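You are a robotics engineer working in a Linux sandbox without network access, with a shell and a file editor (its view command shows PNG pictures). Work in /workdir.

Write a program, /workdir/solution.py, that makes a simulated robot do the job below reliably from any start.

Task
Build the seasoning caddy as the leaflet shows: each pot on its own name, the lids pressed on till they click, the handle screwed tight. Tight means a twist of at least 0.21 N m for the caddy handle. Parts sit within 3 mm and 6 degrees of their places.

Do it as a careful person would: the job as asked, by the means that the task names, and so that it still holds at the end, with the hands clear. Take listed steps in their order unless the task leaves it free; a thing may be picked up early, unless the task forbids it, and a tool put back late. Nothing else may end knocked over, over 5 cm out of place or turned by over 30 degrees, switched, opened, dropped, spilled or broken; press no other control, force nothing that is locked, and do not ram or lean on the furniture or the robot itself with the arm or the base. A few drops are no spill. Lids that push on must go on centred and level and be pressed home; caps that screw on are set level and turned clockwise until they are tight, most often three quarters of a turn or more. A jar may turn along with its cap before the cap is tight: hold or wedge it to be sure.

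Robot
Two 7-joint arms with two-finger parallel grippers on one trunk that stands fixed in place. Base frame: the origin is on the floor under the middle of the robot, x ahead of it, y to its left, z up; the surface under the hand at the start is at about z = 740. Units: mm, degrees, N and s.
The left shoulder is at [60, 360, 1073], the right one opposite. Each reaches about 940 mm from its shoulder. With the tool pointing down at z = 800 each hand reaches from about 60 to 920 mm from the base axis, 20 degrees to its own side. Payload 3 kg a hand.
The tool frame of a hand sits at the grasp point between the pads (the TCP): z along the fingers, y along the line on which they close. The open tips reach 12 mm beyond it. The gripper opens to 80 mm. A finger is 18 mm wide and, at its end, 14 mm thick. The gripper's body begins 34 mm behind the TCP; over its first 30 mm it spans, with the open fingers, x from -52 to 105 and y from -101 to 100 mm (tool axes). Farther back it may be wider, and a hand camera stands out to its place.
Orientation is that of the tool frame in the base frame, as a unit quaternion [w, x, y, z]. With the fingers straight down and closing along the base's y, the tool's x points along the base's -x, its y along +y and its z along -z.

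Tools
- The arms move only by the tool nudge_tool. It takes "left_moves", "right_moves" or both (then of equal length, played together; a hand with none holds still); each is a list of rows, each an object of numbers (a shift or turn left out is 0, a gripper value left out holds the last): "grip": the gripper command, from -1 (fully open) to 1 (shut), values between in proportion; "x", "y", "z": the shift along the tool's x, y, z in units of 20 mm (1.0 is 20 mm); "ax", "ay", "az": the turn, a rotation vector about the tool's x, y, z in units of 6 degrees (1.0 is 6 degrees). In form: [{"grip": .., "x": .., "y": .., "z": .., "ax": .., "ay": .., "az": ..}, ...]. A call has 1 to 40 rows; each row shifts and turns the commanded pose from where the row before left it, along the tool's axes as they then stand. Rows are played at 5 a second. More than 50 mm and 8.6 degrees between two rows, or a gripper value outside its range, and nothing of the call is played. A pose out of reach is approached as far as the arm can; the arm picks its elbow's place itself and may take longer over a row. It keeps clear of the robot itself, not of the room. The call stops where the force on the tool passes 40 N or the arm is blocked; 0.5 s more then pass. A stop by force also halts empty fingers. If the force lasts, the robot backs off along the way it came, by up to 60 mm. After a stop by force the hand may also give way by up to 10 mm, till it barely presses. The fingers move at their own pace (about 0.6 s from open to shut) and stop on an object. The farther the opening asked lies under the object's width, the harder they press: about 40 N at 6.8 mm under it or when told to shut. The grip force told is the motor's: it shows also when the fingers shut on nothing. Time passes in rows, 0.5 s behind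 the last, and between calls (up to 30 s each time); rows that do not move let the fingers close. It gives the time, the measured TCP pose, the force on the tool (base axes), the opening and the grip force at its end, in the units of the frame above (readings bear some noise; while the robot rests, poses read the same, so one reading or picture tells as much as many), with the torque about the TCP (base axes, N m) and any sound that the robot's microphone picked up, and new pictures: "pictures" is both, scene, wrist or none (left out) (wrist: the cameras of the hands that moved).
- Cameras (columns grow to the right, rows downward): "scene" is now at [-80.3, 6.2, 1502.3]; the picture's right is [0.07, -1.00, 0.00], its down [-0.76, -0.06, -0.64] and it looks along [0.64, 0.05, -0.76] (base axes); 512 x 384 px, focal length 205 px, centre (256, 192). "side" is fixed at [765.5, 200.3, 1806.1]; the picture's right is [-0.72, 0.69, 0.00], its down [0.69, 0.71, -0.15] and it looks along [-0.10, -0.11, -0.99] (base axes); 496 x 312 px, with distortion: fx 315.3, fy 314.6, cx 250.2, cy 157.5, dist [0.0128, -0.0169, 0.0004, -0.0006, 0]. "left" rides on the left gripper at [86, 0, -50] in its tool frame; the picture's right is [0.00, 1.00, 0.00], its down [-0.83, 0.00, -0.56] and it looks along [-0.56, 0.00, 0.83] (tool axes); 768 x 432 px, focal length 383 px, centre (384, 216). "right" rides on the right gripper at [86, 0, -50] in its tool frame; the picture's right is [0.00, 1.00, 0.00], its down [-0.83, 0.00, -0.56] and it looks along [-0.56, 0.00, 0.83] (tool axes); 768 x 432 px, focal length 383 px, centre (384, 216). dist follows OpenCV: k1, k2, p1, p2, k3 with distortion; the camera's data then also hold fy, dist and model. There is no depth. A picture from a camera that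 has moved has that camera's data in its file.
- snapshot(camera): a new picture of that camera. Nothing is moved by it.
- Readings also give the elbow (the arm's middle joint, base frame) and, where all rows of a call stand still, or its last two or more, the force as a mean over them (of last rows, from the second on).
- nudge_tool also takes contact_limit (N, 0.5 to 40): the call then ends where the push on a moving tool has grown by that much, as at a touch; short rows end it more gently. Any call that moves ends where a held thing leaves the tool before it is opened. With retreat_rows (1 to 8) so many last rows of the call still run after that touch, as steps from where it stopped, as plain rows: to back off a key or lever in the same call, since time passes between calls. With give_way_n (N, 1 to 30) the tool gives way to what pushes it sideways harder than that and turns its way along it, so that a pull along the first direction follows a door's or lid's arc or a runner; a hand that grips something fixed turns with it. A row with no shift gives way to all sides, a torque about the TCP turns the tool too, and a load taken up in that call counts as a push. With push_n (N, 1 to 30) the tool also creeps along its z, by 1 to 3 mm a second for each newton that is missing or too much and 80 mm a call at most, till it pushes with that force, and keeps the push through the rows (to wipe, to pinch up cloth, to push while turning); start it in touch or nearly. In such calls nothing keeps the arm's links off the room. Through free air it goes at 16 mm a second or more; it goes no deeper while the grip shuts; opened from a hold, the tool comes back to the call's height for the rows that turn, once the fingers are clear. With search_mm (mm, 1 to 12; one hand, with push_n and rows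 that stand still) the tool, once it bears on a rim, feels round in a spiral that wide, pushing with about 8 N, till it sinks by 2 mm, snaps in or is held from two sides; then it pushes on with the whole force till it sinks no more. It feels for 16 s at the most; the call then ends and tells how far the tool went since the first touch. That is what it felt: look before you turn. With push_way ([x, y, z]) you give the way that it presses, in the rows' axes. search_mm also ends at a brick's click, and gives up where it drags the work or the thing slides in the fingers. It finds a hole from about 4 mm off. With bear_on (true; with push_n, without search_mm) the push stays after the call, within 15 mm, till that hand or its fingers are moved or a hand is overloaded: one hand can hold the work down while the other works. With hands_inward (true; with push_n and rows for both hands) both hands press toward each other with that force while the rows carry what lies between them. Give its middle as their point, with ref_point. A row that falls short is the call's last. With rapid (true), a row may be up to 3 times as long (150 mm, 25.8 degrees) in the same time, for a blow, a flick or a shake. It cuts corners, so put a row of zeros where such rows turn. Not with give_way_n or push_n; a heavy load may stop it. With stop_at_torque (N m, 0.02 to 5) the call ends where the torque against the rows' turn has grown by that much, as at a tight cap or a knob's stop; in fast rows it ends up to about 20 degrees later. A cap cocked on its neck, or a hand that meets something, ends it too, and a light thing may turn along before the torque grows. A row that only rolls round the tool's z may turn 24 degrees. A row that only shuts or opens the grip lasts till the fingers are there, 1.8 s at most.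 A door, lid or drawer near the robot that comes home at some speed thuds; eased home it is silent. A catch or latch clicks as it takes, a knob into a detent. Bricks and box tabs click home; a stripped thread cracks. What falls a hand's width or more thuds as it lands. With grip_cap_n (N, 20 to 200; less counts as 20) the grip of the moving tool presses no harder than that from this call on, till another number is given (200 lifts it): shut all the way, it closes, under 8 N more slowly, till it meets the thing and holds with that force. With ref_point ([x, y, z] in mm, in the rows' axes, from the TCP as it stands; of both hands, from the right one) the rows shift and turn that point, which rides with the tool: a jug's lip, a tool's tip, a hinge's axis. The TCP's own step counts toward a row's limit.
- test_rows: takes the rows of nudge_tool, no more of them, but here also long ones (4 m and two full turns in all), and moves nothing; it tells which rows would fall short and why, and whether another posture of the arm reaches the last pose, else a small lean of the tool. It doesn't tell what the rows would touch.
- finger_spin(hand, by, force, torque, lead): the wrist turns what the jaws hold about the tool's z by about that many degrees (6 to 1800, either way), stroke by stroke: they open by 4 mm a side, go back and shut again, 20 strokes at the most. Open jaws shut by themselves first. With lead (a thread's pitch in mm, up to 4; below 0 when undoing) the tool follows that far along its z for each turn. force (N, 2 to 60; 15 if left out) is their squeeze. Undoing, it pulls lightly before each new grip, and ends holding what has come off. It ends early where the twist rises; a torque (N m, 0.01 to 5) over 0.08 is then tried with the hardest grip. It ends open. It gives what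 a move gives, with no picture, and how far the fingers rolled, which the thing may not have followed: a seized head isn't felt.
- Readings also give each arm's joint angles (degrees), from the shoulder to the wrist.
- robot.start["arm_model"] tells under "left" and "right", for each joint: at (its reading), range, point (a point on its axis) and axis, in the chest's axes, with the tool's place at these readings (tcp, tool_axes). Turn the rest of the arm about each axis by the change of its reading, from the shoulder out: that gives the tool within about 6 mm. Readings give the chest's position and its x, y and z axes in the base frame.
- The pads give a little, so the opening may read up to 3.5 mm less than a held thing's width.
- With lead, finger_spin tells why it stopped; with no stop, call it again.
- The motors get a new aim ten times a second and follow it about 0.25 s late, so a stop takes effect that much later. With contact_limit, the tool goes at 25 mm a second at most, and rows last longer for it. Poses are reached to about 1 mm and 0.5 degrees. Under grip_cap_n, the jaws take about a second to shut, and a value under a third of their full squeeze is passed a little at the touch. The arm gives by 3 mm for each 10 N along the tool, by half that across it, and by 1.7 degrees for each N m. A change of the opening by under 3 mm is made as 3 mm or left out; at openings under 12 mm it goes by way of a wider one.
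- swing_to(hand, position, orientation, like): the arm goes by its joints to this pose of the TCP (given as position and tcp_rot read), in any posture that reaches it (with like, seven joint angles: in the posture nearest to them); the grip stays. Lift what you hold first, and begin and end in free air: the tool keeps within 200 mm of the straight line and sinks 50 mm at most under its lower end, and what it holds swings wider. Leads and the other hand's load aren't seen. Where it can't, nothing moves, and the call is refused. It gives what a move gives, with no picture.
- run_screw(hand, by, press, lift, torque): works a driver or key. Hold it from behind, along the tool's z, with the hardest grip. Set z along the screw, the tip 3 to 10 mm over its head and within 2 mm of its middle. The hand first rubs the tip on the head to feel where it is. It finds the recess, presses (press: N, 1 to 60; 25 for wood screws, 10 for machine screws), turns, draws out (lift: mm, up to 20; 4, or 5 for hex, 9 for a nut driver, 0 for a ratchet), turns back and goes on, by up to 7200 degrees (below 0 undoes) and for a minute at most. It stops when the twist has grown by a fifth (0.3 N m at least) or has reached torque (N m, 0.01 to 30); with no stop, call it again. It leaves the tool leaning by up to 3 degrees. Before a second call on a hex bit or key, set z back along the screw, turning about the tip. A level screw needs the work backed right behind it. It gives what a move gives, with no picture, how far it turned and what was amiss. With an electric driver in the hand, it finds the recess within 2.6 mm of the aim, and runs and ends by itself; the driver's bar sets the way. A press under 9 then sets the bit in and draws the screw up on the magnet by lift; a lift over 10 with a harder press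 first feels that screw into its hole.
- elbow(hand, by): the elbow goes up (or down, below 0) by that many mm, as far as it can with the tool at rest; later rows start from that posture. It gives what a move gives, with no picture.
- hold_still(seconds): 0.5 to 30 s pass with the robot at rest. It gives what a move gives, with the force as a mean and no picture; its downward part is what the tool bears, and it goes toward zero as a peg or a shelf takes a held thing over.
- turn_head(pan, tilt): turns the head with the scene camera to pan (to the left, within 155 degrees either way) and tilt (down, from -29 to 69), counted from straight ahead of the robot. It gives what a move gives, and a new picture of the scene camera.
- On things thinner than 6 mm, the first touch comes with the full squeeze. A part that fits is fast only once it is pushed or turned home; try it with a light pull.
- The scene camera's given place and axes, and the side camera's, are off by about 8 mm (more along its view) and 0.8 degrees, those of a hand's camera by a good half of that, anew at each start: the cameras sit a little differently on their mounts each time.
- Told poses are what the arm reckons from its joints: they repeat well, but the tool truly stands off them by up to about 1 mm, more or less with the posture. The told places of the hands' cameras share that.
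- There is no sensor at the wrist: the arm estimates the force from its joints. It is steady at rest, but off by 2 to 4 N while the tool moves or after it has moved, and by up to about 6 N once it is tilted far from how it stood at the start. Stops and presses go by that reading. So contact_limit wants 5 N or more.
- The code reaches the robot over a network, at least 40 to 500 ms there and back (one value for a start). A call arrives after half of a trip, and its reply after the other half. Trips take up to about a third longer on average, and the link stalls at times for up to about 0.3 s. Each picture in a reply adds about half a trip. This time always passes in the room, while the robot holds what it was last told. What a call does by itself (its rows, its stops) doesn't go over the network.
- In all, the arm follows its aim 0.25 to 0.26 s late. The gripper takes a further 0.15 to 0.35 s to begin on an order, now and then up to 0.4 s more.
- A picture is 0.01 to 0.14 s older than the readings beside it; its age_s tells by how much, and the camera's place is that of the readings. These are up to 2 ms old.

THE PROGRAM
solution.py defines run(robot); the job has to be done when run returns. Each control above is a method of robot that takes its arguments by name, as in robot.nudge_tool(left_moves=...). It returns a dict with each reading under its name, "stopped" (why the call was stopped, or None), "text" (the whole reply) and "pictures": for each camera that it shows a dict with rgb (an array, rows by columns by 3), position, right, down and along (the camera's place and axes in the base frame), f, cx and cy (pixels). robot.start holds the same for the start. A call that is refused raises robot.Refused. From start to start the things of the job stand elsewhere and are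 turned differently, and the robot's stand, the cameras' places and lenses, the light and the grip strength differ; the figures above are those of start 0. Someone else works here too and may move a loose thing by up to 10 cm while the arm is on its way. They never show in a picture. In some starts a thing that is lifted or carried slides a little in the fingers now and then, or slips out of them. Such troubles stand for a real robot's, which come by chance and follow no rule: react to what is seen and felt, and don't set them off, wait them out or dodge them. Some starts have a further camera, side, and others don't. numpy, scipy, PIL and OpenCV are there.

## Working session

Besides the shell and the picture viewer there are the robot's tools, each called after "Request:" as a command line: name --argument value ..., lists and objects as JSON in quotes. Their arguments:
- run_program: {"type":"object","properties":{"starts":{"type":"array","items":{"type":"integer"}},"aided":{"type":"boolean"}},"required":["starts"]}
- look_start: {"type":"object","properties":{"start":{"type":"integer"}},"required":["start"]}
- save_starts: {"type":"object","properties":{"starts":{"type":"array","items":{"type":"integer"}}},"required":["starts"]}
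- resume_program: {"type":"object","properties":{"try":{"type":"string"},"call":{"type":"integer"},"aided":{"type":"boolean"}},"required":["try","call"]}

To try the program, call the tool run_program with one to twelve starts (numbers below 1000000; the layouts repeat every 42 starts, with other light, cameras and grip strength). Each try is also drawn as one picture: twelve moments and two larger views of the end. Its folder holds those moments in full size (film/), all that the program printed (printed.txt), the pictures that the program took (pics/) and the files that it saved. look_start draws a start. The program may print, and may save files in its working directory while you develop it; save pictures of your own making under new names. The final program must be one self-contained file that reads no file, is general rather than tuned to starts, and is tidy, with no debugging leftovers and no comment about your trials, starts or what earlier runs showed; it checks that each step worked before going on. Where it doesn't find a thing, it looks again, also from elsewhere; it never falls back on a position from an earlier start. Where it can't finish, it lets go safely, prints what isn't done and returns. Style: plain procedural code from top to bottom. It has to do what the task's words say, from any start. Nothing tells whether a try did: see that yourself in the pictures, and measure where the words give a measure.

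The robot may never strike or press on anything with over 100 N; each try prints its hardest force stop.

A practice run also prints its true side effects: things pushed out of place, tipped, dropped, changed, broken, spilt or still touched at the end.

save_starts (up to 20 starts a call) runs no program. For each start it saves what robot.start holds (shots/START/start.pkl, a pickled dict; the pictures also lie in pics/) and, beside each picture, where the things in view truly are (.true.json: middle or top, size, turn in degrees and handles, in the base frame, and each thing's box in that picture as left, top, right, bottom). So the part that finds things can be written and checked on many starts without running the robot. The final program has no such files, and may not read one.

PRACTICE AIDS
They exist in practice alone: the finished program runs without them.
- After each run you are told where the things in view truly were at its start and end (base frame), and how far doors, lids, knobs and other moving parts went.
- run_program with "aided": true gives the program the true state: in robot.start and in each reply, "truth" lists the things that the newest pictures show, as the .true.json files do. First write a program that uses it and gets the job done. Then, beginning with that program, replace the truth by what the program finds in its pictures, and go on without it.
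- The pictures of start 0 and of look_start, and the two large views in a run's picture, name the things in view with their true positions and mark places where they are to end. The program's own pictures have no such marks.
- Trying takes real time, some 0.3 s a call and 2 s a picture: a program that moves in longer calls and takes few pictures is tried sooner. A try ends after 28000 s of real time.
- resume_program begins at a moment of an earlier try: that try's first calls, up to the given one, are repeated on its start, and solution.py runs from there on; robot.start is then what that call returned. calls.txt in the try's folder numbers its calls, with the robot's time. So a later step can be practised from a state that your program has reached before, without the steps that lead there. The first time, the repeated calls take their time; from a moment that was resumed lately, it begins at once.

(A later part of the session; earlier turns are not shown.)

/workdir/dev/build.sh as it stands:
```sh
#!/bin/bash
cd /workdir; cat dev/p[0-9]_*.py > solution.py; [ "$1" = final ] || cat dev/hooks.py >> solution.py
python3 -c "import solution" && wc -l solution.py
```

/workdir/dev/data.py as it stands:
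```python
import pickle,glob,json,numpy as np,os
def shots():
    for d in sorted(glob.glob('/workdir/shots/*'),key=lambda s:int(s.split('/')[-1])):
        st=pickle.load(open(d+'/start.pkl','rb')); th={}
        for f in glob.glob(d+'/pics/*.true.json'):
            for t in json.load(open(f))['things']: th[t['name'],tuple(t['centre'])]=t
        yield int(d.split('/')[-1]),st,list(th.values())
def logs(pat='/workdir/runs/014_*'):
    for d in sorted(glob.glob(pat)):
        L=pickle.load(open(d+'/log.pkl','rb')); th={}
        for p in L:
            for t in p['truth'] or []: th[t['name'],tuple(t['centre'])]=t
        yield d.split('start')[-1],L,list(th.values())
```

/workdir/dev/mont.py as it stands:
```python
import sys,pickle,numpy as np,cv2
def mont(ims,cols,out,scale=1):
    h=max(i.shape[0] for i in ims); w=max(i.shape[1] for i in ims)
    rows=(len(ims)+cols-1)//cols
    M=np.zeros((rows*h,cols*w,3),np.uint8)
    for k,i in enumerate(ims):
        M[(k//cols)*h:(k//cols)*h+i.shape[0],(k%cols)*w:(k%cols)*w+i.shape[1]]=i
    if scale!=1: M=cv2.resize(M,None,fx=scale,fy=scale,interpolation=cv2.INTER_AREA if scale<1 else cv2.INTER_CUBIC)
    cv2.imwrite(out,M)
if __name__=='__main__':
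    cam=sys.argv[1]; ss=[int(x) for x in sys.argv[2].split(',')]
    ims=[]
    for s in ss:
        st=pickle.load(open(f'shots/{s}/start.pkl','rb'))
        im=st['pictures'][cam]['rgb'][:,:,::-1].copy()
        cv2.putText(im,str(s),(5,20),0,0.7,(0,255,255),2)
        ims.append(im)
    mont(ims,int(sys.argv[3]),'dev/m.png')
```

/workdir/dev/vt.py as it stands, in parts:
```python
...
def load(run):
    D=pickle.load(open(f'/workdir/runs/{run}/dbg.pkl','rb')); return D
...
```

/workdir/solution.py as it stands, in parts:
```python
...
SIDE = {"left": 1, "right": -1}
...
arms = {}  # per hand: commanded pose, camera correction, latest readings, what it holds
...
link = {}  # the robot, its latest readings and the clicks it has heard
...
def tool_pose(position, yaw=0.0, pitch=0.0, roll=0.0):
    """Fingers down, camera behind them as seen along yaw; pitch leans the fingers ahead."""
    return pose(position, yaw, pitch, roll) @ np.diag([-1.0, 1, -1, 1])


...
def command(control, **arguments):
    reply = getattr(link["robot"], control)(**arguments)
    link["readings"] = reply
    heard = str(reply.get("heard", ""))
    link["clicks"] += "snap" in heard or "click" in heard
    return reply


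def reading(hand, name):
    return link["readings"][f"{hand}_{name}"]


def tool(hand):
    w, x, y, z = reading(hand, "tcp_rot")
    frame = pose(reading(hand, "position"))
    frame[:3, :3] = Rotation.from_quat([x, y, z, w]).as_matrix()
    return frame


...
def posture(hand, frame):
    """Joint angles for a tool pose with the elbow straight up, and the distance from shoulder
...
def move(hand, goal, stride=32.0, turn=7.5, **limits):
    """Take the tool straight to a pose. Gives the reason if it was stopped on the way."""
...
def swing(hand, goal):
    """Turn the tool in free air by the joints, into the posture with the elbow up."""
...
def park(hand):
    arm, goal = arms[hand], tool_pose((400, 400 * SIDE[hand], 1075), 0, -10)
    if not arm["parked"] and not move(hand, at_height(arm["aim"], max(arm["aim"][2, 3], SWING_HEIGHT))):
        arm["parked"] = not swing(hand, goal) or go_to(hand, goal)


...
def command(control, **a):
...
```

```bash
cd /workdir; cat dev/p2_find.py; cat dev/hooks.py; cat dev/vt.py; cat dev/t9.py
```

```text
# ---------------------------------------------------------------- finding things

CELL = 2.5
MAP = np.stack(np.meshgrid(np.arange(240, 1100, CELL), np.arange(-800, 800, CELL), indexing="ij"), -1)


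def layer(colour, z):
    """Map of how much a colour shows at a height over the table, as a mean over the survey."""
    if z not in seen["pixels"]:
        points = np.dstack([MAP, np.full(MAP.shape[:2], TABLE + z)])
        seen["pixels"][z] = [project(view, points).astype(np.float32) for view in seen["views"]]
    if (colour, z) not in seen["layers"]:
        total, count = 0.0, 1e-3
        for view, pixels in zip(seen["views"], seen["pixels"][z]):
            share = pixels / view["size"]
            shown = ((share > 0) & (share < 0.997)).all(2) & (
                (share[..., 1] < 0.75) | (abs(share[..., 0] - 0.5) < 0.13))
            value = cv2.remap(view["colours"][colour], pixels, None, cv2.INTER_LINEAR)
            total, count = total + value * shown, count + shown
        seen["layers"][colour, z] = (total / count).astype(np.float32)
    return seen["layers"][colour, z]


def patch(inner, outer, x=0.0, y=0.0):
    grid = np.stack(np.meshgrid(*[np.arange(-outer, outer + 0.1, 1.25)] * 2), -1).reshape(-1, 2)
    radius = np.linalg.norm(grid, axis=1)
    return grid[(radius >= inner) & (radius <= outer)] + (x, y)


def strip(x_from, x_to, y_from, y_to):
    grid = np.meshgrid(np.arange(x_from, x_to + 0.1, 1.25), np.arange(y_from, y_to + 0.1, 1.25))
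    return np.stack(grid, -1).reshape(-1, 2)


def clear_of(taken, room):
    """Mask of the map's cells on the table that keep some room from things."""
    on_table = cv2.blur(layer("table", 3) + layer("red", 3), (121, 121)) > 0.25
    free = distance(np.dstack([MAP, np.full(MAP.shape[:2], TABLE + 3)]), taken) > room
    return on_table & free & (MAP[..., 0] < 1040)


def around(frame, radius):
    return np.linalg.norm(MAP - frame[:2, 3], axis=2) < radius


def best_match(pattern, yaws, allowed=True):
    """Score and place of a pattern of (colour, height, points, share expected there).

    A share below zero asks for any other colour.
    """
    best = (-1.0, None)
    for yaw in yaws:
        parts = []
        for colour, z, points, share in pattern:
            cells = np.rint(points @ pose(yaw=yaw)[:2, :2].T / CELL).astype(int)
            half = abs(cells).max()
            kernel = np.zeros((2 * half + 1,) * 2, np.float32)
            np.add.at(kernel, tuple((cells + half).T), 1 / len(cells))
            mean = cv2.filter2D(layer(colour, z), -1, kernel, borderType=cv2.BORDER_CONSTANT)
            parts.append(np.minimum(mean / share if share > 0 else (1 - mean) / -share, 1.15))
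        score = (np.min(parts, axis=0) + np.mean(parts, axis=0)) / 2 * allowed
        cell = np.unravel_index(score.argmax(), score.shape)
        if score[cell] > best[0]:
            best = (score[cell], pose((*MAP[cell], TABLE), yaw))
    return best


def sheet():
    points = strip(-81, 81, -81, 81)
    return points[np.linalg.norm(abs(points) - WELL_OFFSET, axis=1) > 30]


def mark(name, x=0.0, y=0.0, z=0.0):
    """The piece of a pattern by which an upright part shows from above."""
    colour, height, points = {"plate": ("grey", 3, sheet()), "lid": ("black", 22, patch(0, 5)),
                              "pot": (FILLING.get(name), 53, patch(0, 13)),
                              "handle": ("wood", 104, patch(0, 12))}[kind(name)]
    return colour, round(z) + height, points + (x, y), 0.9


def find_base():
    discs = [(FILLING[pot], 7, patch(17, 25, i * WELL_OFFSET, j * WELL_OFFSET), 0.8)
             for pot, (i, j) in zip(POTS, QUARTERS)]
    cross = np.vstack([strip(-80, 80, -12, 12), strip(-12, 12, -80, 80)])
    return best_match(discs + [("grey", 7, cross, 1)], range(0, 360, 6))


def find_plate(taken):
    wells = np.vstack([patch(0, 26, i * WELL_OFFSET, j * WELL_OFFSET) for i, j in QUARTERS])
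    border = strip(-94, 94, -94, 94)
    border = border[abs(border).max(1) > 87]
    matches = []
    for z in (3, 12, 17):
        score, frame = best_match([("grey", z, sheet(), 1), ("grey", z, wells, -1),
                                   ("grey", z, border, -1)], range(0, 90, 5), clear_of(taken, 40))
        matches.append((score, shifted(frame, z=z - 3)))
    return max(matches, key=lambda match: match[0])


def find_standing_pot(name, taken):
    return best_match([("grey", 69, patch(24.5, 26.5), 0.8), ("grey", 69, patch(30, 34), -0.9),
                       mark(name)], [0], clear_of(taken, 15))


def find_lying_pot(name, taken):
    """Some matches, the best first, for the bright arc of a pot's rim and the body behind it.
    The red filling is too like the table, so there the arc of the pot's bottom has to do."""
    def arc(x, offsets):
        return np.array([[x, side * y] for y in offsets for side in (1, -1)])

    rim = [("line", 52, arc(0, (1, 4, 7, 10)), 0.65), ("line", 47, arc(0, (13, 15, 17, 19)), 0.6),
           ("line", 39, arc(0, (21, 23, 24)), 0.45), ("line", 52, strip(6, 10, -10, 10), -0.95)]
    body = [(FILLING[name], 42, strip(-62, -42, -14, 14), 0.5),
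            ("table", 24, strip(-62, -20, 10, 22), -1), ("table", 24, strip(-62, -20, -22, -10), -1)]
    if FILLING[name] == "red":
        body = [("line", 52, arc(-68, (1, 4, 7, 10)), 0.25)]
    rim_room, body_room, matches = clear_of(taken, 0), clear_of(taken, 8), []
    for yaw in range(0, 360, 18):
        from_middle = np.rint(pose(yaw=yaw)[:2, 0] * 40 / CELL).astype(int)
        matches.append(best_match(rim + body, (yaw - 6, yaw, yaw + 6),
                                  rim_room & np.roll(body_room, from_middle, (0, 1))))
    return [(score, frame @ pose((-69, 0, 27), pitch=-90))
            for score, frame in sorted(matches, key=lambda match: -match[0])[:4]]


def find_lid(taken):
    return best_match([("grey", 9, patch(12, 25), 1), ("grey", 9, patch(30, 35), -1),
                       mark("lid")], [0], clear_of(taken, 15))


def find_lying_handle(taken):
    beside = np.vstack([strip(-80, -20, 10, 15), strip(-80, -20, -15, -10)])
    score, frame = best_match([("wood", 16, strip(-13, 13, -13, 13), 0.85),
                               ("grey", 16, strip(-95, -18, -3, 3), 0.8), ("grey", 16, beside, -1),
                               ("wood", 16, patch(25, 30), -0.9)],
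                              range(0, 360, 5), clear_of(taken, 0))
    return score, frame @ pose((-102, 0, 12), pitch=-87.7)


def find_leaflet():
    sides = np.vstack([strip(-2, 6, 217, 225), strip(-2, 6, -225, -217)])
    score, frame = best_match([("grey", 3, strip(4, 16, -200, 200), 1), ("grey", 3, sides, -1),
                               ("grey", 3, strip(-14, -4, -200, 200), -1)], range(-12, 13, 2))
    return score, frame @ pose(pitch=-27)


def find_walls():
    """Whatever lies beyond the table's left and right edges counts as a wall."""
    on_table = (layer("table", 3) + layer("red", 3))[(MAP[:, 0, 0] > 520) & (MAP[:, 0, 0] < 850)]
    across = MAP[0, on_table.mean(0) > 0.6, 1]
    if len(across):
        things["left wall"] = pose((0, across.max() + 100, 0))
        things["right wall"] = pose((0, across.min() - 100, 0))


def find_standing_handle(taken):
    return best_match([("wood", 110, patch(0, 14), 0.7), ("wood", 98, patch(0, 14), 0.8),
                       ("wood", 104, patch(30, 36), -0.9), ("grey", 3, patch(8, 11), 0.5)],
                      [0], clear_of(taken, 10))


def find_caddy(former):
    """The base with the plate and whatever else is in place, near where it was."""
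    pattern = [mark("plate", z=36)]
    for pot, lid in zip(POTS, LIDS):
        top = lid if lid in done else pot
        discs = (FILLING[pot], 7, patch(0, 25, *SEATS[pot][:2]), 0.3)
        pattern.append(mark(top, *SEATS[top]) if top in done else discs)
    return best_match(pattern, heading(former[:2, 0]) + np.arange(-40, 41, 4), around(former, 130))


def find_in_seat(name, place):
    """A part in, or loosely on, a seat of the caddy."""
    z = place[2, 3] - TABLE
    score, frame = best_match([mark(name, z=z)], [heading(place[:2, 0])],
                              around(place, 35 if name in LIDS else 3))
    return score, shifted(frame, z=z)


# ================================================================ debugging hooks
import pickle as _pk, time as _tm, traceback as _tb
np.set_printoptions(precision=1, suppress=True, linewidth=220)
_LOG = []; _depth = [0]; _T = {}
_OUT = []
def _p(*a): _OUT.append(' '.join(map(str, [f"{link['readings'].get('time_s', 0):6.0f}", ' ' * _depth[0], *a])))
def _p0(*a): print(f"{link['readings'].get('time_s', 0):6.0f}", ' ' * _depth[0], *a)
def _fmt(a):
    if isinstance(a, np.ndarray) and a.shape == (4, 4): return f"<{a[:3,3]} y{heading(a[:2,0]):.1f} t{tilt(a):.1f}>"
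    if isinstance(a, (tuple, list)): return '(' + ' '.join(_fmt(x) for x in a[:7]) + ')'
    if isinstance(a, dict): return '{}'
    if isinstance(a, (float, np.floating)): return f'{a:.2f}'
    return str(a)
def _wrap(n, enter=True):
    f = globals()[n]
    def g(*a, **k):
        if enter: _p('>', n, *map(_fmt, a))
        _depth[0] += 1
        try: r = f(*a, **k)
        finally: _depth[0] -= 1
        _p('<', n, *([] if enter else map(_fmt, a[:1])), '=', _fmt(r)); return r
    globals()[n] = g
for _n in 'survey fit_part pick insert set_down press_home screw_tight pass_on'.split():
    if _n in globals(): _wrap(_n)
for _n in 'calibrate lower tick_off locate feel_twist feel_top swing find_base find_plate find_standing_pot find_in_seat find_lid find_lying_handle find_standing_handle find_leaflet find_caddy find_lying_pot'.split():
    if _n in globals(): _wrap(_n, False)
def _truth(name, near):
    k = {'plate': 'well plate'}.get(name, 'lid' if 'lid' in name else name.split()[0])
    c = [t for t in _T.get('now') or [] if k in t['name']]
    return min(c, key=lambda t: np.linalg.norm(np.array(t['centre']) - near)) if c else None
_measure = measure
def measure(name, guess, views, scene, spread, *a, **k):
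    T, q = _measure(name, guess, views, scene, spread, *a, **k)
    c = transform(T, np.array([0, 0, {'base': 26, 'plate': 1.5, 'pot': 35, 'lid': 14, 'handle': 58.5}[kind(name)]]))
    t = _truth(name, c); h = views[0]['hand']; held = arms[h]['held'] and arms[h]['held'][0] == name
    _p('measure', 'HELD' if held else '', name, f"#{views[0]['id']} q{q:.2f} step", step_between(guess, T), 'at', c, f'tilt {tilt(T):.1f}',
       *(['truth-est', t['centre'] - c, 'tilt', t['tilt']] if t else []))
    _LOG.append(dict(type='measure', name=name, guess=guess, views=[v['id'] for v in views], scene=dict(scene), spread=spread, args=a, kw=k, T=T, q=q, held=bool(held), truth=t, corr=arms[h]['correction']))
    return T, q
_VIEWS = []
def look(hand):
    r = link['robot'].snapshot(camera=hand); p = r['pictures'][hand]; _T['now'] = r.get('truth')
    v = make_view(hand, p, tool(hand), reading(hand, 'finger_gap')); v['id'] = len(_VIEWS)
    _VIEWS.append(dict(hand=hand, picture={k: (cv2.imencode('.jpg', x, [1, 97, cv2.IMWRITE_JPEG_SAMPLING_FACTOR, cv2.IMWRITE_JPEG_SAMPLING_FACTOR_444])[1] if k == 'rgb' else x) for k, x in p.items()}, tool=v['tool'], gap=v['gap'], truth=r.get('truth'), table=arms[hand]['table colour'], things=dict(things), done=set(done), held=arms[hand]['held'] and tuple(arms[hand]['held']), corr=arms[hand]['correction']))
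    if arms[hand]['held']:
        n, H, *_ = arms[hand]['held']; c = transform(v['tool'] @ H, np.array([0, 0, {'plate': 1.5, 'pot': 35, 'lid': 14, 'handle': 58.5}[kind(n)]])); t = _truth(n, c)
        if t: _p('inhand truth-model (tool axes)', v['tool'][:3, :3].T @ (t['centre'] - c), 'tilt', t['tilt'])
    return v
_command = command; _N = [0]
def command(control, **a):
    r = _command(control, **a); h = 'left' if 'left_moves' in a else 'right'
    rows = a.get(h + '_moves', [{}])
    h = a.get('hand', h)
    if 'right wall' in things:
        gap = r['right_elbow'][1] - things['right wall'][1, 3] - 100
        if gap < _T.get('elbow', 1e9): _T['elbow'] = gap
        if gap < 150 and h == 'right': _p('ELBOW', round(gap), control, r['right_elbow'], r['right_position'], r['right_joint angles'])
    if r['stopped']: r2 = r['stopped']; r2 = 'touch' if 'changed by as much' in r2 else r2
    if r['stopped'] and r2 != 'touch' and 'torque' not in r2: _T.setdefault('odd', []).append(f"{r['time_s']:.0f} " + (f"slip {arms[h]['held'] and arms[h]['held'][0]} {np.round(r[h + '_position'])}" if 'left the tool' in r2 else r2[15:90]))
    extra = {k: v for k, v in r.items() if not k.startswith(('stops so', 'hardest', 'left_', 'right_', 'time', 'chest', 'head ', 'left joints', 'right joints', 'text', 'pictures', 'truth', 'stopped'))}
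    if 'heard' in r and 'thud' in str(r['heard']): _T.setdefault('odd', []).append(f"{r['time_s']:.0f} thud")
    if r['stopped'] or extra or 'grip' in rows[0] or len(a) > 1 or abs(r[h + '_contact_force'][2]) > 6:
        _p('  .', h[0], len(rows), rows[0].get('grip', ''), {k: v for k, v in a.items() if 'moves' not in k and k not in ('position', 'orientation', 'like')} or '', np.array(r[h + '_position']), 'F', r[h + '_contact_force'], 'M', r[h + '_moment'][2], 'gap', r[h + '_finger_gap'], r[h + '_finger_force'], (r['stopped'] and r2 or '')[:110], extra or '')
    return r
def _note(n):
    f = globals()[n]
    def g(*a):
        r = f(*a); _T.setdefault('tw', []).append(f'{n[5:]} {r:.2f}'); return r
    globals()[n] = g
_note('feel_twist'); _note('feel_top')
_run = run
def run(robot):
    t = _tm.process_time()
    try: _run(robot)
    except Exception: print(_tb.format_exc())
    open('trace.txt', 'w').write('\n'.join(_OUT) + '\n')
    _pk.dump(dict(log=_LOG, views=_VIEWS), open('dbg.pkl', 'wb'))
    print('cpu', round(_tm.process_time() - t), 'views', len(_VIEWS), 'time', link['readings']['time_s'], 'done', len(done), 'elbow', round(_T.get('elbow', 0)), 'surveys', seen.get('count'), *_T.get('odd', [])[:5], *_T.get('tw', []))
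import sys,time
sys.path.insert(0,'/workdir/dev')
import glob
for f in sorted(glob.glob('/workdir/dev/p[0-9]_*.py')): exec(compile(open(f).read(),f,'exec'))
from data import *
from mont import mont
np.set_printoptions(precision=2,suppress=True,linewidth=170)
def reset():
    arms.clear(); things.clear(); done.clear(); seen.clear()
    for h in SIDE: arms[h]={'correction':np.eye(4),'held':None}
def V(p):
    h=p['cam']; r=p['read']; q=r[h+'_tcp_rot']; T=np.eye(4); T[:3,:3]=Rotation.from_quat([*q[1:],q[0]]).as_matrix(); T[:3,3]=r[h+'_position']
    v=make_view(h,p,T,r[h+'_finger_gap']); v['rgb']=p['rgb']; return v
def truth_scene(th):
    S={};k=0
    for t in th:
        n=t['name'];c=t['centre']
        if 'base' in n: S['base']=pose((c[0],c[1],740),t['yaw'])
        elif 'well' in n: S['plate']=pose((c[0],c[1],c[2]-1),t['yaw'])
        elif 'lid' in n: k+=1; S['lid %d'%k]=pose((c[0],c[1],c[2]-14))
        elif n.endswith('pot'): S[n.split()[0]+' pot']=pose((c[0],c[1],c[2]-35))
    return S
def draw(v,items,scene={},zoom=None,text='',size=380):
    im=v['rgb'][:,:,::-1].copy(); K=4; px=[]
    for n,T,col in items:
        P,o,c=outline(n,T,v,scene); px.append((project(v,transform(T,P)),col))
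    al=np.vstack([p for p,c in px])
    if len(al)==0: al=np.array([[0,0],[767,431.]])
    c=(al.min(0)+al.max(0))/2; s=size/(np.ptp(al,axis=0).max()+40)
    M=np.array([[-s,0,size/2+s*c[0]],[0,-s,size/2+s*c[1]]]); im=cv2.warpAffine(im,M,(size,size),flags=cv2.INTER_CUBIC)
    for p,col in px:
        for q in p@M[:,:2].T+M[:,2]: cv2.circle(im,tuple((q*16).astype(int)),16,col,-1,cv2.LINE_AA,4)
    cv2.putText(im,text,(3,14),0,.45,(0,255,255),1); return im
def calib(views,base):
    h=views[0]['hand']; arms[h]['correction']=np.eye(4); obs=[]
    for v in views:
        T,q=measure('base',base,[v],{},[8,8,8,2,2,4],12); obs.append((v['told'],np.linalg.inv(v['told'])@T,q))
    def res(x):
        B=base@pose((x[6],x[7],0),x[8])
        return np.concatenate([step_between(B,t@small_step(x[:6])@o)*[1,1,1,2,2,3] for t,o,q in obs]+[x[:6]/[20,20,20,2,2,2]])
    o=least_squares(res,np.zeros(9)); arms[h]['correction']=small_step(o.x[:6])
    return o.x,base@pose((o.x[6],o.x[7],0),o.x[8]),o.fun[:-6].reshape(-1,6),[q for _,_,q in obs]
def load(run):
    D=pickle.load(open(f'/workdir/runs/{run}/dbg.pkl','rb')); return D
def W(D,i,corr=None):
    d=D['views'][i]; p=dict(d['picture']); p['rgb']=cv2.imdecode(p['rgb'],1); h=d['hand']
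    arms[h]['table colour']=d['table']; arms[h]['correction']=d['corr'] if corr is None else corr
    v=make_view(h,p,d['tool'],d['gap']); v['rgb']=p['rgb']; v['id']=i; return v
def use(D,ids):
    seen.update(views=[W(D,i) for i in ids],pixels={},layers={})
    for h in SIDE: arms[h]['correction']=[d['corr'] for d in D['views'] if d['hand']==h][-1]
COL=dict(table=(60,60,120),grey=(220,220,220),green=(0,200,0),yellow=(0,220,255),red=(0,0,255),wood=(200,60,0))
def mapimg(z): return sum(layer(c,z)[...,None]*np.array(v) for c,v in COL.items()).astype(np.uint8)[::-1,::-1].copy()
exec(open('/workdir/dev/vt.py').read())
# lying pots in recorded surveys: finder + planner
for run in sys.argv[1:] or ('021_start2','021_start36','022_start5','022_start13','023_start20','028_start20'):
    D=load(run); V_=D['views']; cases=[]; i=0
    while i+8<=len(V_):
        if all(abs(V_[j]['tool'][2,3]-1075)<4 for j in range(i,i+8)):
            tr={t['name']:t for v in V_[i:i+8] for t in (v['truth'] or [])}
            ly=[t for n,t in tr.items() if n.endswith('pot') and t['tilt']>60]
            if ly: cases.append((i,ly))
            i+=8
        else: i+=1
    for i,ly in cases[:3]:
        for t in ly:
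            reset(); use(D,range(i,i+8)); name=t['name'].split()[0]+' pot'
            things.update(V_[i]['things']); done.update(V_[i]['done']); things.pop(name,None)
            for o in ly: things.pop(o['name'].split()[0]+' pot',None)
            o=''; got=None
            for sc,T in find_lying_pot(name,things):
                F,q=measure(name,T,seen['views'],things,leeway(name,T)); o+=' [%.2f q%.2f %s e%.0f]'%(sc,q,transform(F,np.array([0,0,69]))[:2].round(),np.linalg.norm(np.array(t['centre'])-transform(F,np.array([0,0,35]))))
                if got is None and sc>FOUND and q>.55: got=F
            w=[]
            if got is not None and i==cases[0][0]: things[name]=got; w=ways_to_pass_on(name,np.inf)
            print(run[4:],i,name[:6],o,[(round(x.cost),x.hand,x.grip.height,x.pitch,round(x.pick_spin),x.target[:2,3].round(),round(x.drop_spin)) for x in w[:1]])
```

```bash
cd /workdir; ls runs/031_start75 | head; grep -n "ELBOW\|blocked\|force" runs/031_start75/trace.txt | cut -c1-260 | head -50; echo; grep -n "ELBOW\|blocked\|swing" runs/031_start44/trace.txt | cut -c1-260 | head -60
```

```text
calls.txt
dbg.pkl
film
film.png
pics
printed.txt
solution.py
trace.txt
16:    64    ELBOW 148 swing_to [-30.0, -352.1, 1387.0] [399.8, -400.0, 1074.8] [-5.7, -30.8, -0.5, 146.6, -1.2, 74.0, -5.5]
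281:   407    ELBOW 148 nudge_tool [-30.0, -352.1, 1387.0] [399.9, -399.9, 1074.8] [-5.6, -30.7, -0.5, 146.6, -1.2, 74.0, -5.4]
330:   482   ELBOW 116 nudge_tool [96.0, -383.9, 1397.1] [404.5, -62.8, 1076.3] [71.1, -14.6, -30.2, 130.7, -2.4, 68.0, 43.1]
331:   483   ELBOW 116 nudge_tool [96.0, -383.9, 1397.1] [404.7, -65.2, 1075.4] [70.9, -14.7, -30.4, 130.9, -2.3, 68.1, 42.8]
332:   493   ELBOW 27 nudge_tool [-3.9, -473.0, 1373.0] [432.3, -338.4, 1071.8] [40.1, -34.3, -33.2, 145.6, -18.7, 69.4, 20.0]
333:   493     . r 8   [ 432.3 -338.4 1071.8] F [-0.5, -0.4, 0.6] M 0.0 gap 80.0 0.0 stopped in row 8 (right hand): the arm was blocked (forearm on something outside); the commanded pose is now t {'the right forearm leant on something, up to 42 N': ''}
335:   496   ELBOW 27 nudge_tool [-3.9, -473.0, 1373.0] [432.2, -338.3, 1071.9] [40.1, -34.4, -33.2, 145.6, -18.7, 69.3, 20.0]
336:   498    ELBOW 149 swing_to [-29.0, -350.9, 1387.1] [400.4, -400.3, 1075.0] [-5.9, -30.5, -0.2, 146.4, -1.4, 74.2, -5.5]
353:   539   ELBOW 149 nudge_tool [-29.0, -351.0, 1386.8] [400.1, -399.8, 1074.9] [-5.7, -30.6, -0.2, 146.4, -1.4, 74.3, -5.4]
357:   552   ELBOW 140 nudge_tool [185.9, -359.9, 1374.1] [654.3, -320.4, 1074.7] [-8.1, 8.2, 12.4, 107.7, -1.8, 64.2, 5.3]
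372:   577   ELBOW 120 nudge_tool [203.0, -380.0, 1365.8] [674.7, -380.2, 1074.8] [-17.4, 12.0, 16.7, 103.0, -3.7, 65.7, 0.6]
374:   584    ELBOW 149 swing_to [-29.9, -351.0, 1387.1] [400.2, -400.0, 1075.4] [-6.0, -30.7, -0.1, 146.4, -1.1, 74.2, -5.7]
391:   626   ELBOW 149 nudge_tool [-29.8, -351.0, 1387.1] [400.1, -399.9, 1075.3] [-6.1, -30.7, -0.1, 146.4, -1.1, 74.2, -5.7]
395:   637   ELBOW 139 nudge_tool [152.9, -360.9, 1386.1] [619.1, -355.0, 1074.1] [-9.8, 1.9, 10.4, 115.8, -0.2, 62.4, 0.6]
410:   662   ELBOW 132 nudge_tool [187.0, -367.8, 1373.9] [654.6, -319.0, 1075.1] [-18.4, 8.8, 23.5, 107.6, -3.6, 64.3, 6.2]
412:   669    ELBOW 149 swing_to [-30.9, -350.9, 1387.0] [399.8, -399.9, 1074.9] [-5.9, -30.8, -0.2, 146.7, -1.2, 74.0, -5.6]
429:   710   ELBOW 149 nudge_tool [-31.0, -351.1, 1386.9] [400.1, -399.7, 1075.0] [-6.0, -30.8, -0.1, 146.6, -1.2, 73.9, -5.6]
433:   722   ELBOW 127 nudge_tool [203.1, -372.9, 1366.1] [674.1, -379.9, 1074.0] [-10.4, 11.5, 9.2, 103.3, -1.7, 65.3, -0.9]
448:   747   ELBOW 138 nudge_tool [152.0, -362.0, 1385.8] [619.2, -356.0, 1073.6] [-16.4, 1.9, 16.9, 115.9, -0.4, 62.1, 0.8]
450:   756    ELBOW 148 swing_to [-29.2, -351.9, 1387.1] [400.0, -399.6, 1074.7] [-5.7, -30.5, -0.4, 146.4, -1.1, 74.3, -5.5]
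467:   796   ELBOW 149 nudge_tool [-29.1, -351.0, 1387.0] [400.0, -400.1, 1074.9] [-5.8, -30.6, -0.3, 146.4, -1.2, 74.2, -5.5]
471:   808   ELBOW 140 nudge_tool [186.1, -359.9, 1374.0] [654.6, -319.6, 1075.3] [-8.2, 8.2, 12.7, 107.6, -1.7, 64.2, 5.0]
486:   834   ELBOW 120 nudge_tool [203.1, -379.9, 1366.0] [674.8, -380.0, 1074.6] [-17.3, 11.8, 16.6, 103.3, -3.4, 65.3, 0.1]
488:   841    ELBOW 149 swing_to [-30.1, -351.1, 1387.1] [400.3, -399.6, 1074.7] [-5.9, -30.7, -0.2, 146.6, -1.2, 74.0, -5.7]

3:     5  < swing right = None
6:    23  < swing left = None
15:    67   < swing right = None
47:   101     < swing left = None
78:   156     < swing right = None
240:   406     < swing left = None
281:   467     < swing right = None
321:   532     < swing left = None
377:   654   < swing right = None
389:   679      < swing left = None
390:   686      ELBOW 16 nudge_tool [-22.9, -596.0, 1283.0] [409.9, -271.5, 1075.2] [56.2, -58.7, -48.9, 158.4, -27.0, 54.2, -188.1]
391:   686        . r 30   [ 409.9 -271.5 1075.2] F [1.1, -1.5, 0.2] M 0.2 gap 48.0 0.0 stopped in row 30 (right hand): the arm was blocked (forearm on something outside); the commanded pose is now  {'the right forearm leant on something, up to 17 N': ''}
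397:   688   ELBOW 17 nudge_tool [-21.8, -595.8, 1283.2] [409.7, -271.4, 1075.6] [56.3, -58.7, -48.9, 158.4, -27.0, 54.2, -188.2]
399:   689   ELBOW 17 nudge_tool [-21.8, -595.8, 1283.2] [409.7, -271.4, 1075.6] [56.3, -58.7, -48.9, 158.4, -27.0, 54.2, -188.2]
402:   697   < swing right = None
405:   710   < swing right = None
407:   720   < swing right = None
410:   731   < swing right = None
422:   757      < swing left = None
423:   764      ELBOW 16 nudge_tool [-31.8, -596.1, 1279.9] [409.9, -273.0, 1075.4] [54.6, -59.7, -48.6, 160.0, -27.9, 51.8, -184.7]
424:   764        . r 30   [ 409.9 -273.  1075.4] F [0.8, -0.6, -0.2] M 0.05 gap 48.0 0.1 stopped in row 30 (right hand): the arm was blocked (forearm on something outside); the commanded pose is now  {'the right forearm leant on something, up to 27 N': ''}
430:   766   ELBOW 16 nudge_tool [-30.9, -596.1, 1280.2] [409.8, -272.8, 1075.8] [54.6, -59.7, -48.6, 160.0, -27.9, 51.8, -184.7]
432:   767   ELBOW 16 nudge_tool [-30.9, -596.1, 1280.2] [409.8, -272.8, 1075.8] [54.6, -59.7, -48.6, 160.0, -27.9, 51.8, -184.7]
435:   775   < swing right = None
438:   787   < swing right = None
441:   806   < swing right = None
453:   844      < swing left = None
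470:   891   < swing left = None
481:   922      ELBOW 36 nudge_tool [-7.1, -576.9, 1307.0] [424.5, -261.9, 1074.9] [57.1, -52.8, -48.6, 156.0, -21.0, 51.6, -195.0]
482:   924      ELBOW 54 nudge_tool [156.9, -558.1, 1314.1] [423.5, -263.3, 844.5] [95.3, -35.9, -108.4, 161.3, -56.1, 11.4, -185.0]
483:   927      ELBOW 16 nudge_tool [67.0, -596.1, 1298.9] [422.6, -261.4, 932.0] [71.7, -47.3, -79.0, 163.3, -47.5, 31.3, -186.6]
484:   927        . r 6   [ 422.6 -261.4  932. ] F [1.2, -0.5, 0.2] M 0.04 gap 48.0 0.1 stopped in row 5 (right hand): the arm was blocked; the commanded pose is now the measured one {'the right forearm leant on something, up to 29 N': ''}
491:   930   ELBOW 16 nudge_tool [67.0, -596.1, 1298.9] [422.5, -261.3, 932.4] [71.7, -47.3, -78.9, 163.3, -47.4, 31.5, -186.6]
493:   932   ELBOW 25 nudge_tool [63.9, -587.1, 1307.9] [422.3, -261.7, 935.9] [70.4, -45.5, -76.5, 163.7, -43.5, 30.6, -189.0]
494:   932     . r 3   [ 422.3 -261.7  935.9] F [1.7, -0.1, 0.1] M 0.07 gap 80.0 0.1 stopped in row 2 (right hand): the arm was blocked (forearm on something outside); the commanded pose is now t {'the right forearm leant on something, up to 42 N': ''}
495:   935   ELBOW 25 nudge_tool [40.9, -587.9, 1306.1] [421.8, -260.4, 968.0] [65.7, -48.2, -68.3, 163.1, -37.9, 36.0, -190.5]
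496:   935     . r 3   [ 421.8 -260.4  968. ] F [-0.1, 1.8, -0.6] M -0.04 gap 80.0 0.0 stopped in row 3 (right hand): the arm was blocked (forearm on something outside); the commanded pose is now t {'the right forearm leant on something, up to 28 N': ''}
497:   936   ELBOW 18 nudge_tool [29.1, -594.1, 1298.9] [421.9, -261.1, 990.5] [64.0, -51.2, -64.4, 162.1, -36.4, 40.5, -190.0]
499:   945   < swing right = None
502:   959   < swing right = None
505:   970   < swing right = None
517:  1011      < swing left = None
537:  1063      < swing left = None
539:  1082       ELBOW 74 swing_to [-20.2, -538.1, 1335.0] [219.4, -177.2, 990.6] [64.9, -51.4, -2.2, 173.7, -24.1, 66.9, -60.0]
541:  1082      < swing right = None
542:  1084      ELBOW 150 nudge_tool [15.0, -463.0, 1379.9] [270.2, -129.6, 990.3] [61.9, -34.7, -5.9, 164.0, -26.0, 57.6, -61.6]
550:  1108     < swing right = None
562:  1131     < swing right = None
619:  1417  < swing left = None
```

```bash
cd /workdir; python3 -c "
import pickle
s=pickle.load(open('shots/0/start.pkl','rb'))
import pprint
pprint.pprint(s['arm_model'],width=200)
print(s.keys())
"; cat dev/data.py; cat dev/t8.py dev/t10.py dev/t11.py; cat dev/plan.py
```

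```text
{'left': {'at': [2.03, -13.82, 4.74, 144.53, 1.51, 49.31, 5.67],
          'axis': [[0.0, 0.0, -1.0], [0.0355, 0.9994, 0.0], [0.2387, -0.0085, -0.971], [0.1155, 0.9931, 0.0197], [-0.754, 0.0747, 0.6526], [0.0984, 0.9951, -0.0003], [0.0009, 0.0002, 1.0]],
          'point': [[60.0, 360.0, 0.0], [60.0, 360.0, 0.0], [-15.4, 362.7, 306.9], [64.1, 353.0, 326.5], [407.0, 316.9, 138.4], [407.0, 316.9, 138.4], [494.5, 308.2, 31.3]],
          'range': [[-164.0, 164.0], [-99.0, 99.0], [-164.0, 164.0], [6.0, 174.0], [-164.0, 164.0], [-33.0, 179.0], [-209.0, 119.0]],
          'slides': [False, False, False, False, False, False, False],
          'tcp': [494.4, 308.2, -68.7],
          'tool_axes': [[-1.0, -0.0005, 0.0009], [-0.0005, 1.0, -0.0002], [-0.0009, -0.0002, -1.0]]},
 'right': {'at': [14.34, 14.8, 5.65, 112.78, -1.83, 52.52, 20.89],
           'axis': [[0.0, 0.0, 1.0], [-0.2477, 0.9688, 0.0], [0.2475, 0.0633, 0.9668], [-0.3387, 0.9406, 0.0251], [0.7411, 0.2831, -0.6087], [-0.3571, 0.9341, -0.0003], [-0.0001, -0.0003, -1.0]],
           'point': [[60.0, -360.0, 0.0], [60.0, -360.0, 0.0], [138.2, -340.0, 305.5], [213.1, -312.5, 284.5], [545.5, -188.3, 116.2], [545.5, -188.3, 116.2], [627.7, -156.9, 9.2]],
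           'range': [[-164.0, 164.0], [-99.0, 99.0], [-164.0, 164.0], [6.0, 174.0], [-164.0, 164.0], [-33.0, 179.0], [-209.0, 119.0]],
           'slides': [False, False, False, False, False, False, False],
           'tcp': [627.7, -156.9, -90.8],
           'tool_axes': [[-1.0, -0.0005, 0.0001], [-0.0005, 1.0, -0.0003], [-0.0001, -0.0003, -1.0]]}}
dict_keys(['stopped', 'text', 'time_s', 'left_position', 'left_tcp_rot', 'left_contact_force', 'left_moment', 'left_finger_gap', 'left_finger_force', 'left_joint angles', 'left_elbow', 'right_position', 'right_tcp_rot', 'right_contact_force', 'right_moment', 'right_finger_gap', 'right_finger_force', 'right_joint angles', 'right_elbow', 'chest position', 'chest axes', 'head pan, tilt', 'pictures', 'arm_model'])
import pickle,glob,json,numpy as np,os
def shots():
    for d in sorted(glob.glob('/workdir/shots/*'),key=lambda s:int(s.split('/')[-1])):
        st=pickle.load(open(d+'/start.pkl','rb')); th={}
        for f in glob.glob(d+'/pics/*.true.json'):
            for t in json.load(open(f))['things']: th[t['name'],tuple(t['centre'])]=t
        yield int(d.split('/')[-1]),st,list(th.values())
def logs(pat='/workdir/runs/014_*'):
    for d in sorted(glob.glob(pat)):
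        L=pickle.load(open(d+'/log.pkl','rb')); th={}
        for p in L:
            for t in p['truth'] or []: th[t['name'],tuple(t['centre'])]=t
        yield d.split('start')[-1],L,list(th.values())
exec(open('/workdir/dev/vt.py').read())
reset(); D=load('028_start20')
ids=list(range(39,47)); use(D,ids)
t=[t for v in D['views'][39:47] for t in (v['truth'] or []) if 'sugar' in t['name']][0]; print(t)
c=np.array(t['centre']); ims=[]
for v in seen['views']:
    p=project(v,c[None])[0]
    if (p>20).all() and (p<v['size']-20).all():
        M=np.array([[-4,0,200+4*p[0]],[0,-4,200+4*p[1]]]); im=cv2.warpAffine(v['rgb'][:,:,::-1],M,(400,400),flags=cv2.INTER_CUBIC); cv2.putText(im,str(v['id']),(3,14),0,.5,(0,255,255),1); ims.append(im)
mont(ims,3,'/workdir/dev/m.png')
exec(open('/workdir/dev/vt.py').read())
AX={'021_start2':[46],'021_start36':[85],'022_start5':[39,41],'022_start13':[-152],'023_start20':[106],'028_start20':[-84]}
def val(colour,z,pts,F):
    P=transform(F,np.c_[pts,np.zeros(len(pts))])[:,:2]; rc=((P-MAP[0,0])/CELL).T
    return map_coordinates(layer(colour,z),rc,order=1).mean()
def arc(x, offsets): return np.array([[x, side * y] for y in offsets for side in (1, -1)])
ims=[]
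for run in AX:
    D=load(run); V_=D['views']; cases=[]; i=0
    while i+8<=len(V_):
        if all(abs(V_[j]['tool'][2,3]-1075)<4 for j in range(i,i+8)):
            tr={t['name']:t for v in V_[i:i+8] for t in (v['truth'] or [])}
            ly=[t for n,t in tr.items() if n.endswith('pot') and t['tilt']>60]
            if ly: cases.append((i,ly))
            i+=8
        else: i+=1
    for i,ly in cases[:3]:
        reset(); use(D,range(i,i+8))
        for t,ax in zip(ly,AX[run]):
            name=t['name'].split()[0]+' pot'; c=FILLING[name]
            F=pose((*t['centre'][:2],0),ax)@pose((34,0,0))
            o=''
            for G in (F,F@pose(yaw=180)):
                o+=' | '+' '.join('%.2f'%val(c,z,s,G) for z,s in ((42,strip(-62,-42,-14,14)),(27,strip(-62,-35,10,22)),(27,strip(-62,-35,-22,-10)),(12,strip(-62,-42,-12,12))))
                o+=' T '+' '.join('%.2f'%val('table',z,s,G) for z,s in ((42,strip(-62,-20,-14,14)),(24,strip(-62,-20,10,22)),(24,strip(-62,-20,-22,-10)),(12,strip(-62,-20,-12,12))))
            print(run[4:].ljust(8),i,name[:6].ljust(6),'rim',' '.join('%.2f'%val('line',z,s,F) for z,s in ((52,arc(0,(1,4,7,10))),(47,arc(0,(13,15,17,19))),(39,arc(0,(21,23,24))),(52,arc(-68,(1,4,7,10))))),o)
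            if i==cases[0][0]:
                cc=np.array(t['centre']); vs=sorted(seen['views'],key=lambda v:np.linalg.norm(camera_pose(v)[:3,3]+[250,0,0]-cc))
                for v in vs[:2]:
                    p=project(v,cc[None])[0]; M=np.array([[-2.5,0,150+2.5*p[0]],[0,-2.5,150+2.5*p[1]]]); im=cv2.warpAffine(v['rgb'][:,:,::-1],M,(300,300),flags=cv2.INTER_CUBIC); cv2.putText(im,run+' '+str(v['id']),(3,14),0,.5,(0,255,255),1); ims.append(im)
mont(ims,5,'/workdir/dev/m.png')
exec(open('/workdir/dev/vt.py').read())
reset(); D=load('030_start13'); L=D['views'][-1]['things']['leaflet']
# rectify the leaflet from the views that see it best
H,Wd=900,1280; g=np.stack(np.meshgrid(np.linspace(213,-213,Wd),np.linspace(300,0,H)),-1)
P=transform(L,np.dstack([np.zeros((H,Wd)),g[...,0],g[...,1]])); best=np.zeros((H,Wd))-1e9; out=np.zeros((H,Wd,3),np.uint8)
print(L)
for i,d in enumerate(D['views']):
    if d['held']: continue
    v=W(D,i); px=project(v,P).astype(np.float32); sh=px/v['size']; ok=((sh>0)&(sh<.997)).all(2)&((sh[...,1]<.72)|(abs(sh[...,0]-.5)<.12))
    ray=P-camera_pose(v)[:3,3]; dist=np.linalg.norm(ray,axis=2); q=np.where(ok&((ray@camera_pose(v)[:3,2])>0),abs(ray@L[:3,0])/dist**2,-1e9)
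    im=cv2.remap(v['rgb'][:,:,::-1],px,None,cv2.INTER_CUBIC); m=q>best; out[m]=im[m]; best[m]=q[m]
cv2.imwrite('/workdir/dev/m.png',out)
exec(open('vt.py').read())
import sys
def handle_pose(t):
    # knob end is along 'yaw' reversed (checked against measured poses)
    return None
for s,st,th in shots():
    if s>41: continue
    d={t['name']:t for t in th}
    p=d.get('caddy well plate'); b=d['caddy base']; h=d.get('caddy handle')
    print(s,'base',b['centre'][:2],'r',round(min(np.hypot(b['centre'][0]-60,abs(b['centre'][1])-360),1e9)),'plate',p and p['centre'],p and p['tilt'],'r',p and round(np.hypot(p['centre'][0]-60,abs(p['centre'][1])-360)),'| h',h and (h['centre'],h['yaw'],h['tilt']), 'db', h and round(np.hypot(*(np.array(h['centre'])-b['centre'])[:2])))
```

View /workdir/runs/031_start62/film.png

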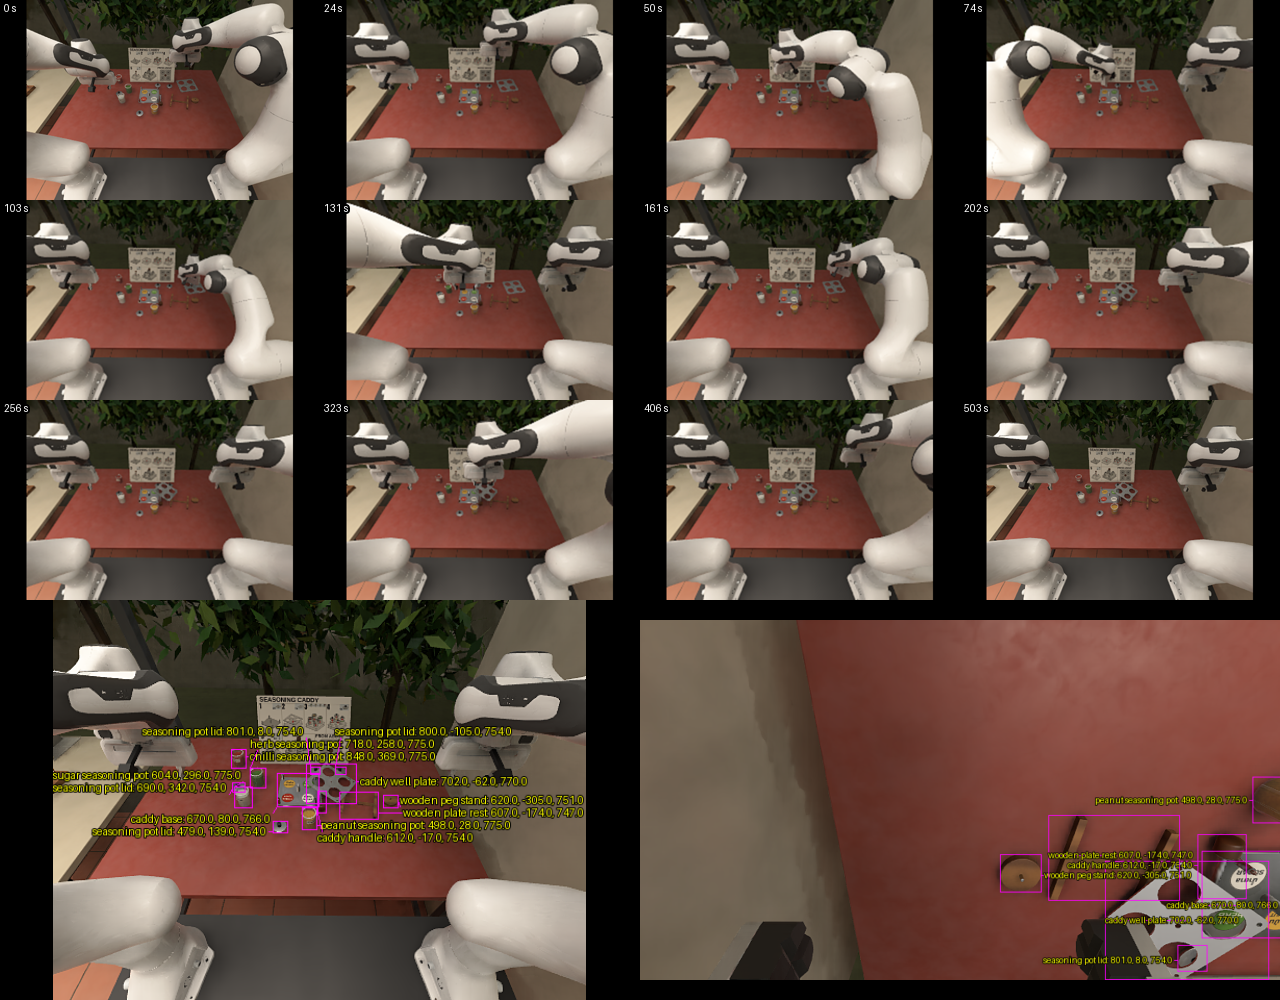

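View /workdir/runs/031_start75/film.png

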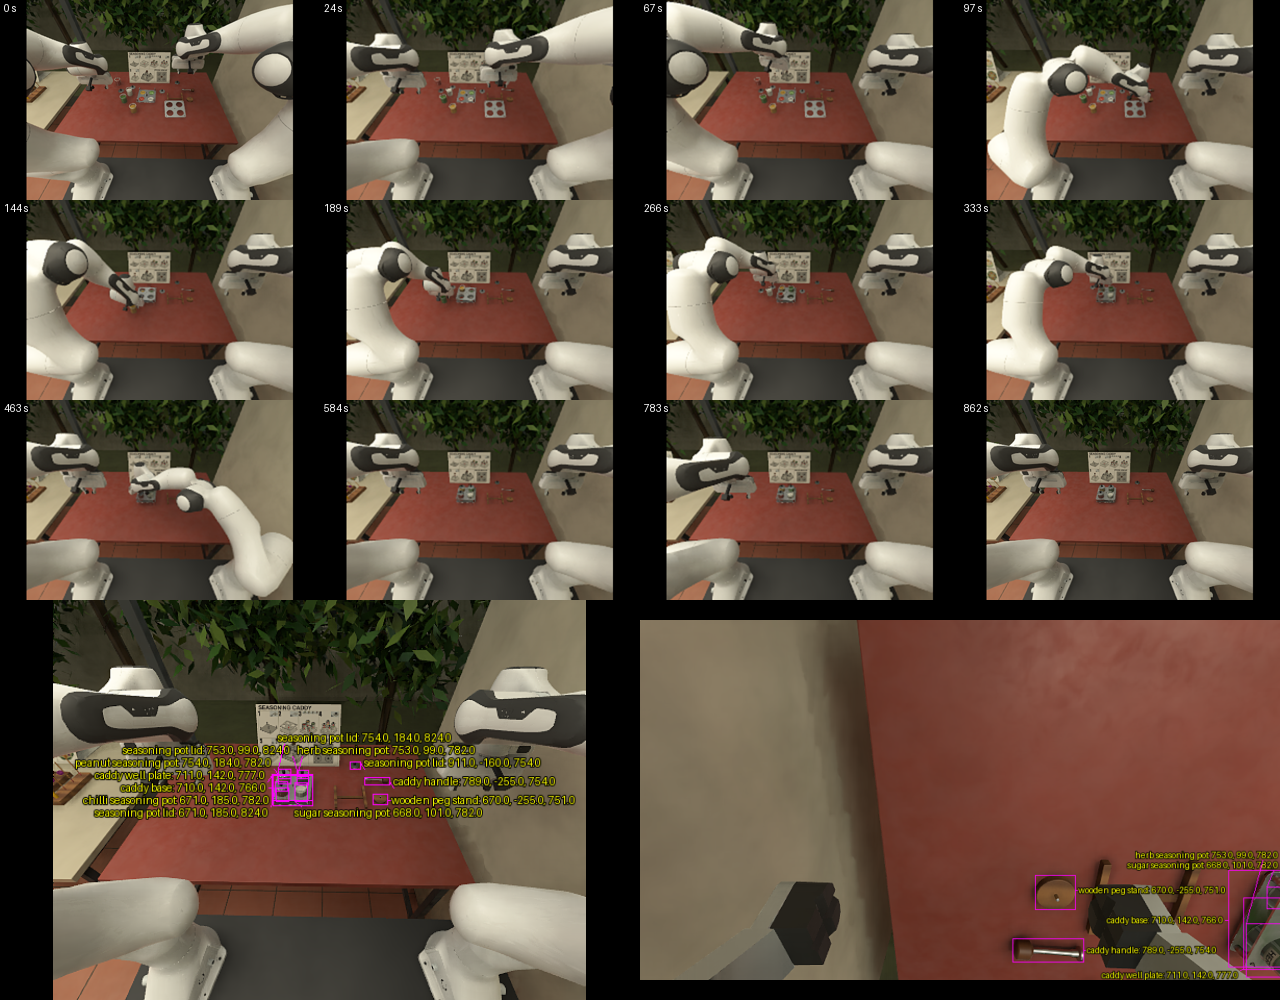

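```bash
cd /workdir
cat > dev/x7.py <<'E'

def _run(robot):
    link.update(robot=robot, readings=robot.start, clicks=0)
    for hand in SIDE:
        arms[hand] = {"aim": tool(hand), "correction": np.eye(4), "held": None, "parked": False}
    h = "left"
    def show(t): print(t, link['readings']['time_s'], np.array(reading(h,'position')), np.array(reading(h,'joint angles')), np.array(reading(h,'elbow')), 'ideal', posture(h, tool(h))[0])
    park("right")
    def P(x,y,z,yaw=0,pitch=0): return tool_pose((x,y,z),yaw,pitch)
    swing(h,P(700,300,1000)); show('swing')
    move(h,P(680,-100,1000,-60,20)); show('rows')
    move(h,P(405,65,1075,0,-8)); show('rows')
    move(h,P(420,340,1075,0,-6)); show('rows')
    r=command('elbow',hand=h,by=60); show('elbow'); print(r['text'][:200])
    r=command('elbow',hand=h,by=60); show('elbow')
    swing(h,P(400,400,1075,0,-10)); show('swing')
    for yaw in (60,90,120,150,170):
        move(h,P(410,270,1075,-yaw,-20)); show('rows yaw %d'%yaw)
    r=command('elbow',hand=h,by=100); show('elbow')
    swing(h,P(410,270,1075,-170,-20)); show('swing')
    move(h,P(410,270,900,-170,-20)); show('down')
    move(h,P(410,270,1075,-170,-20)); show('up')
    swing(h,P(420,380,1000,0,0)); show('swing')
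    for i,(x,y) in enumerate(((480,280),(540,180),(600,80),(660,-20))):
        move(h,P(x,y,1000,-20*i,0)); show('carry')
    swing(h,P(400,100,1000,0,0)); show('swing')
    for i,(x,y) in enumerate(((470,100),(540,100),(610,100),(680,100))):
        move(h,P(x,y,1000,-40*i-40,0)); show('carry')
    swing(h,P(800,100,1000,-170,-20)); show('swing')
    for i,(x,y) in enumerate(((700,150),(600,200),(500,250),(400,300))):
        move(h,P(x,y,1000,-170+20*i,-20)); show('carry')
E
dev/build.sh; cat dev/x7.py >> solution.py
```

```text
1485 solution.py
```

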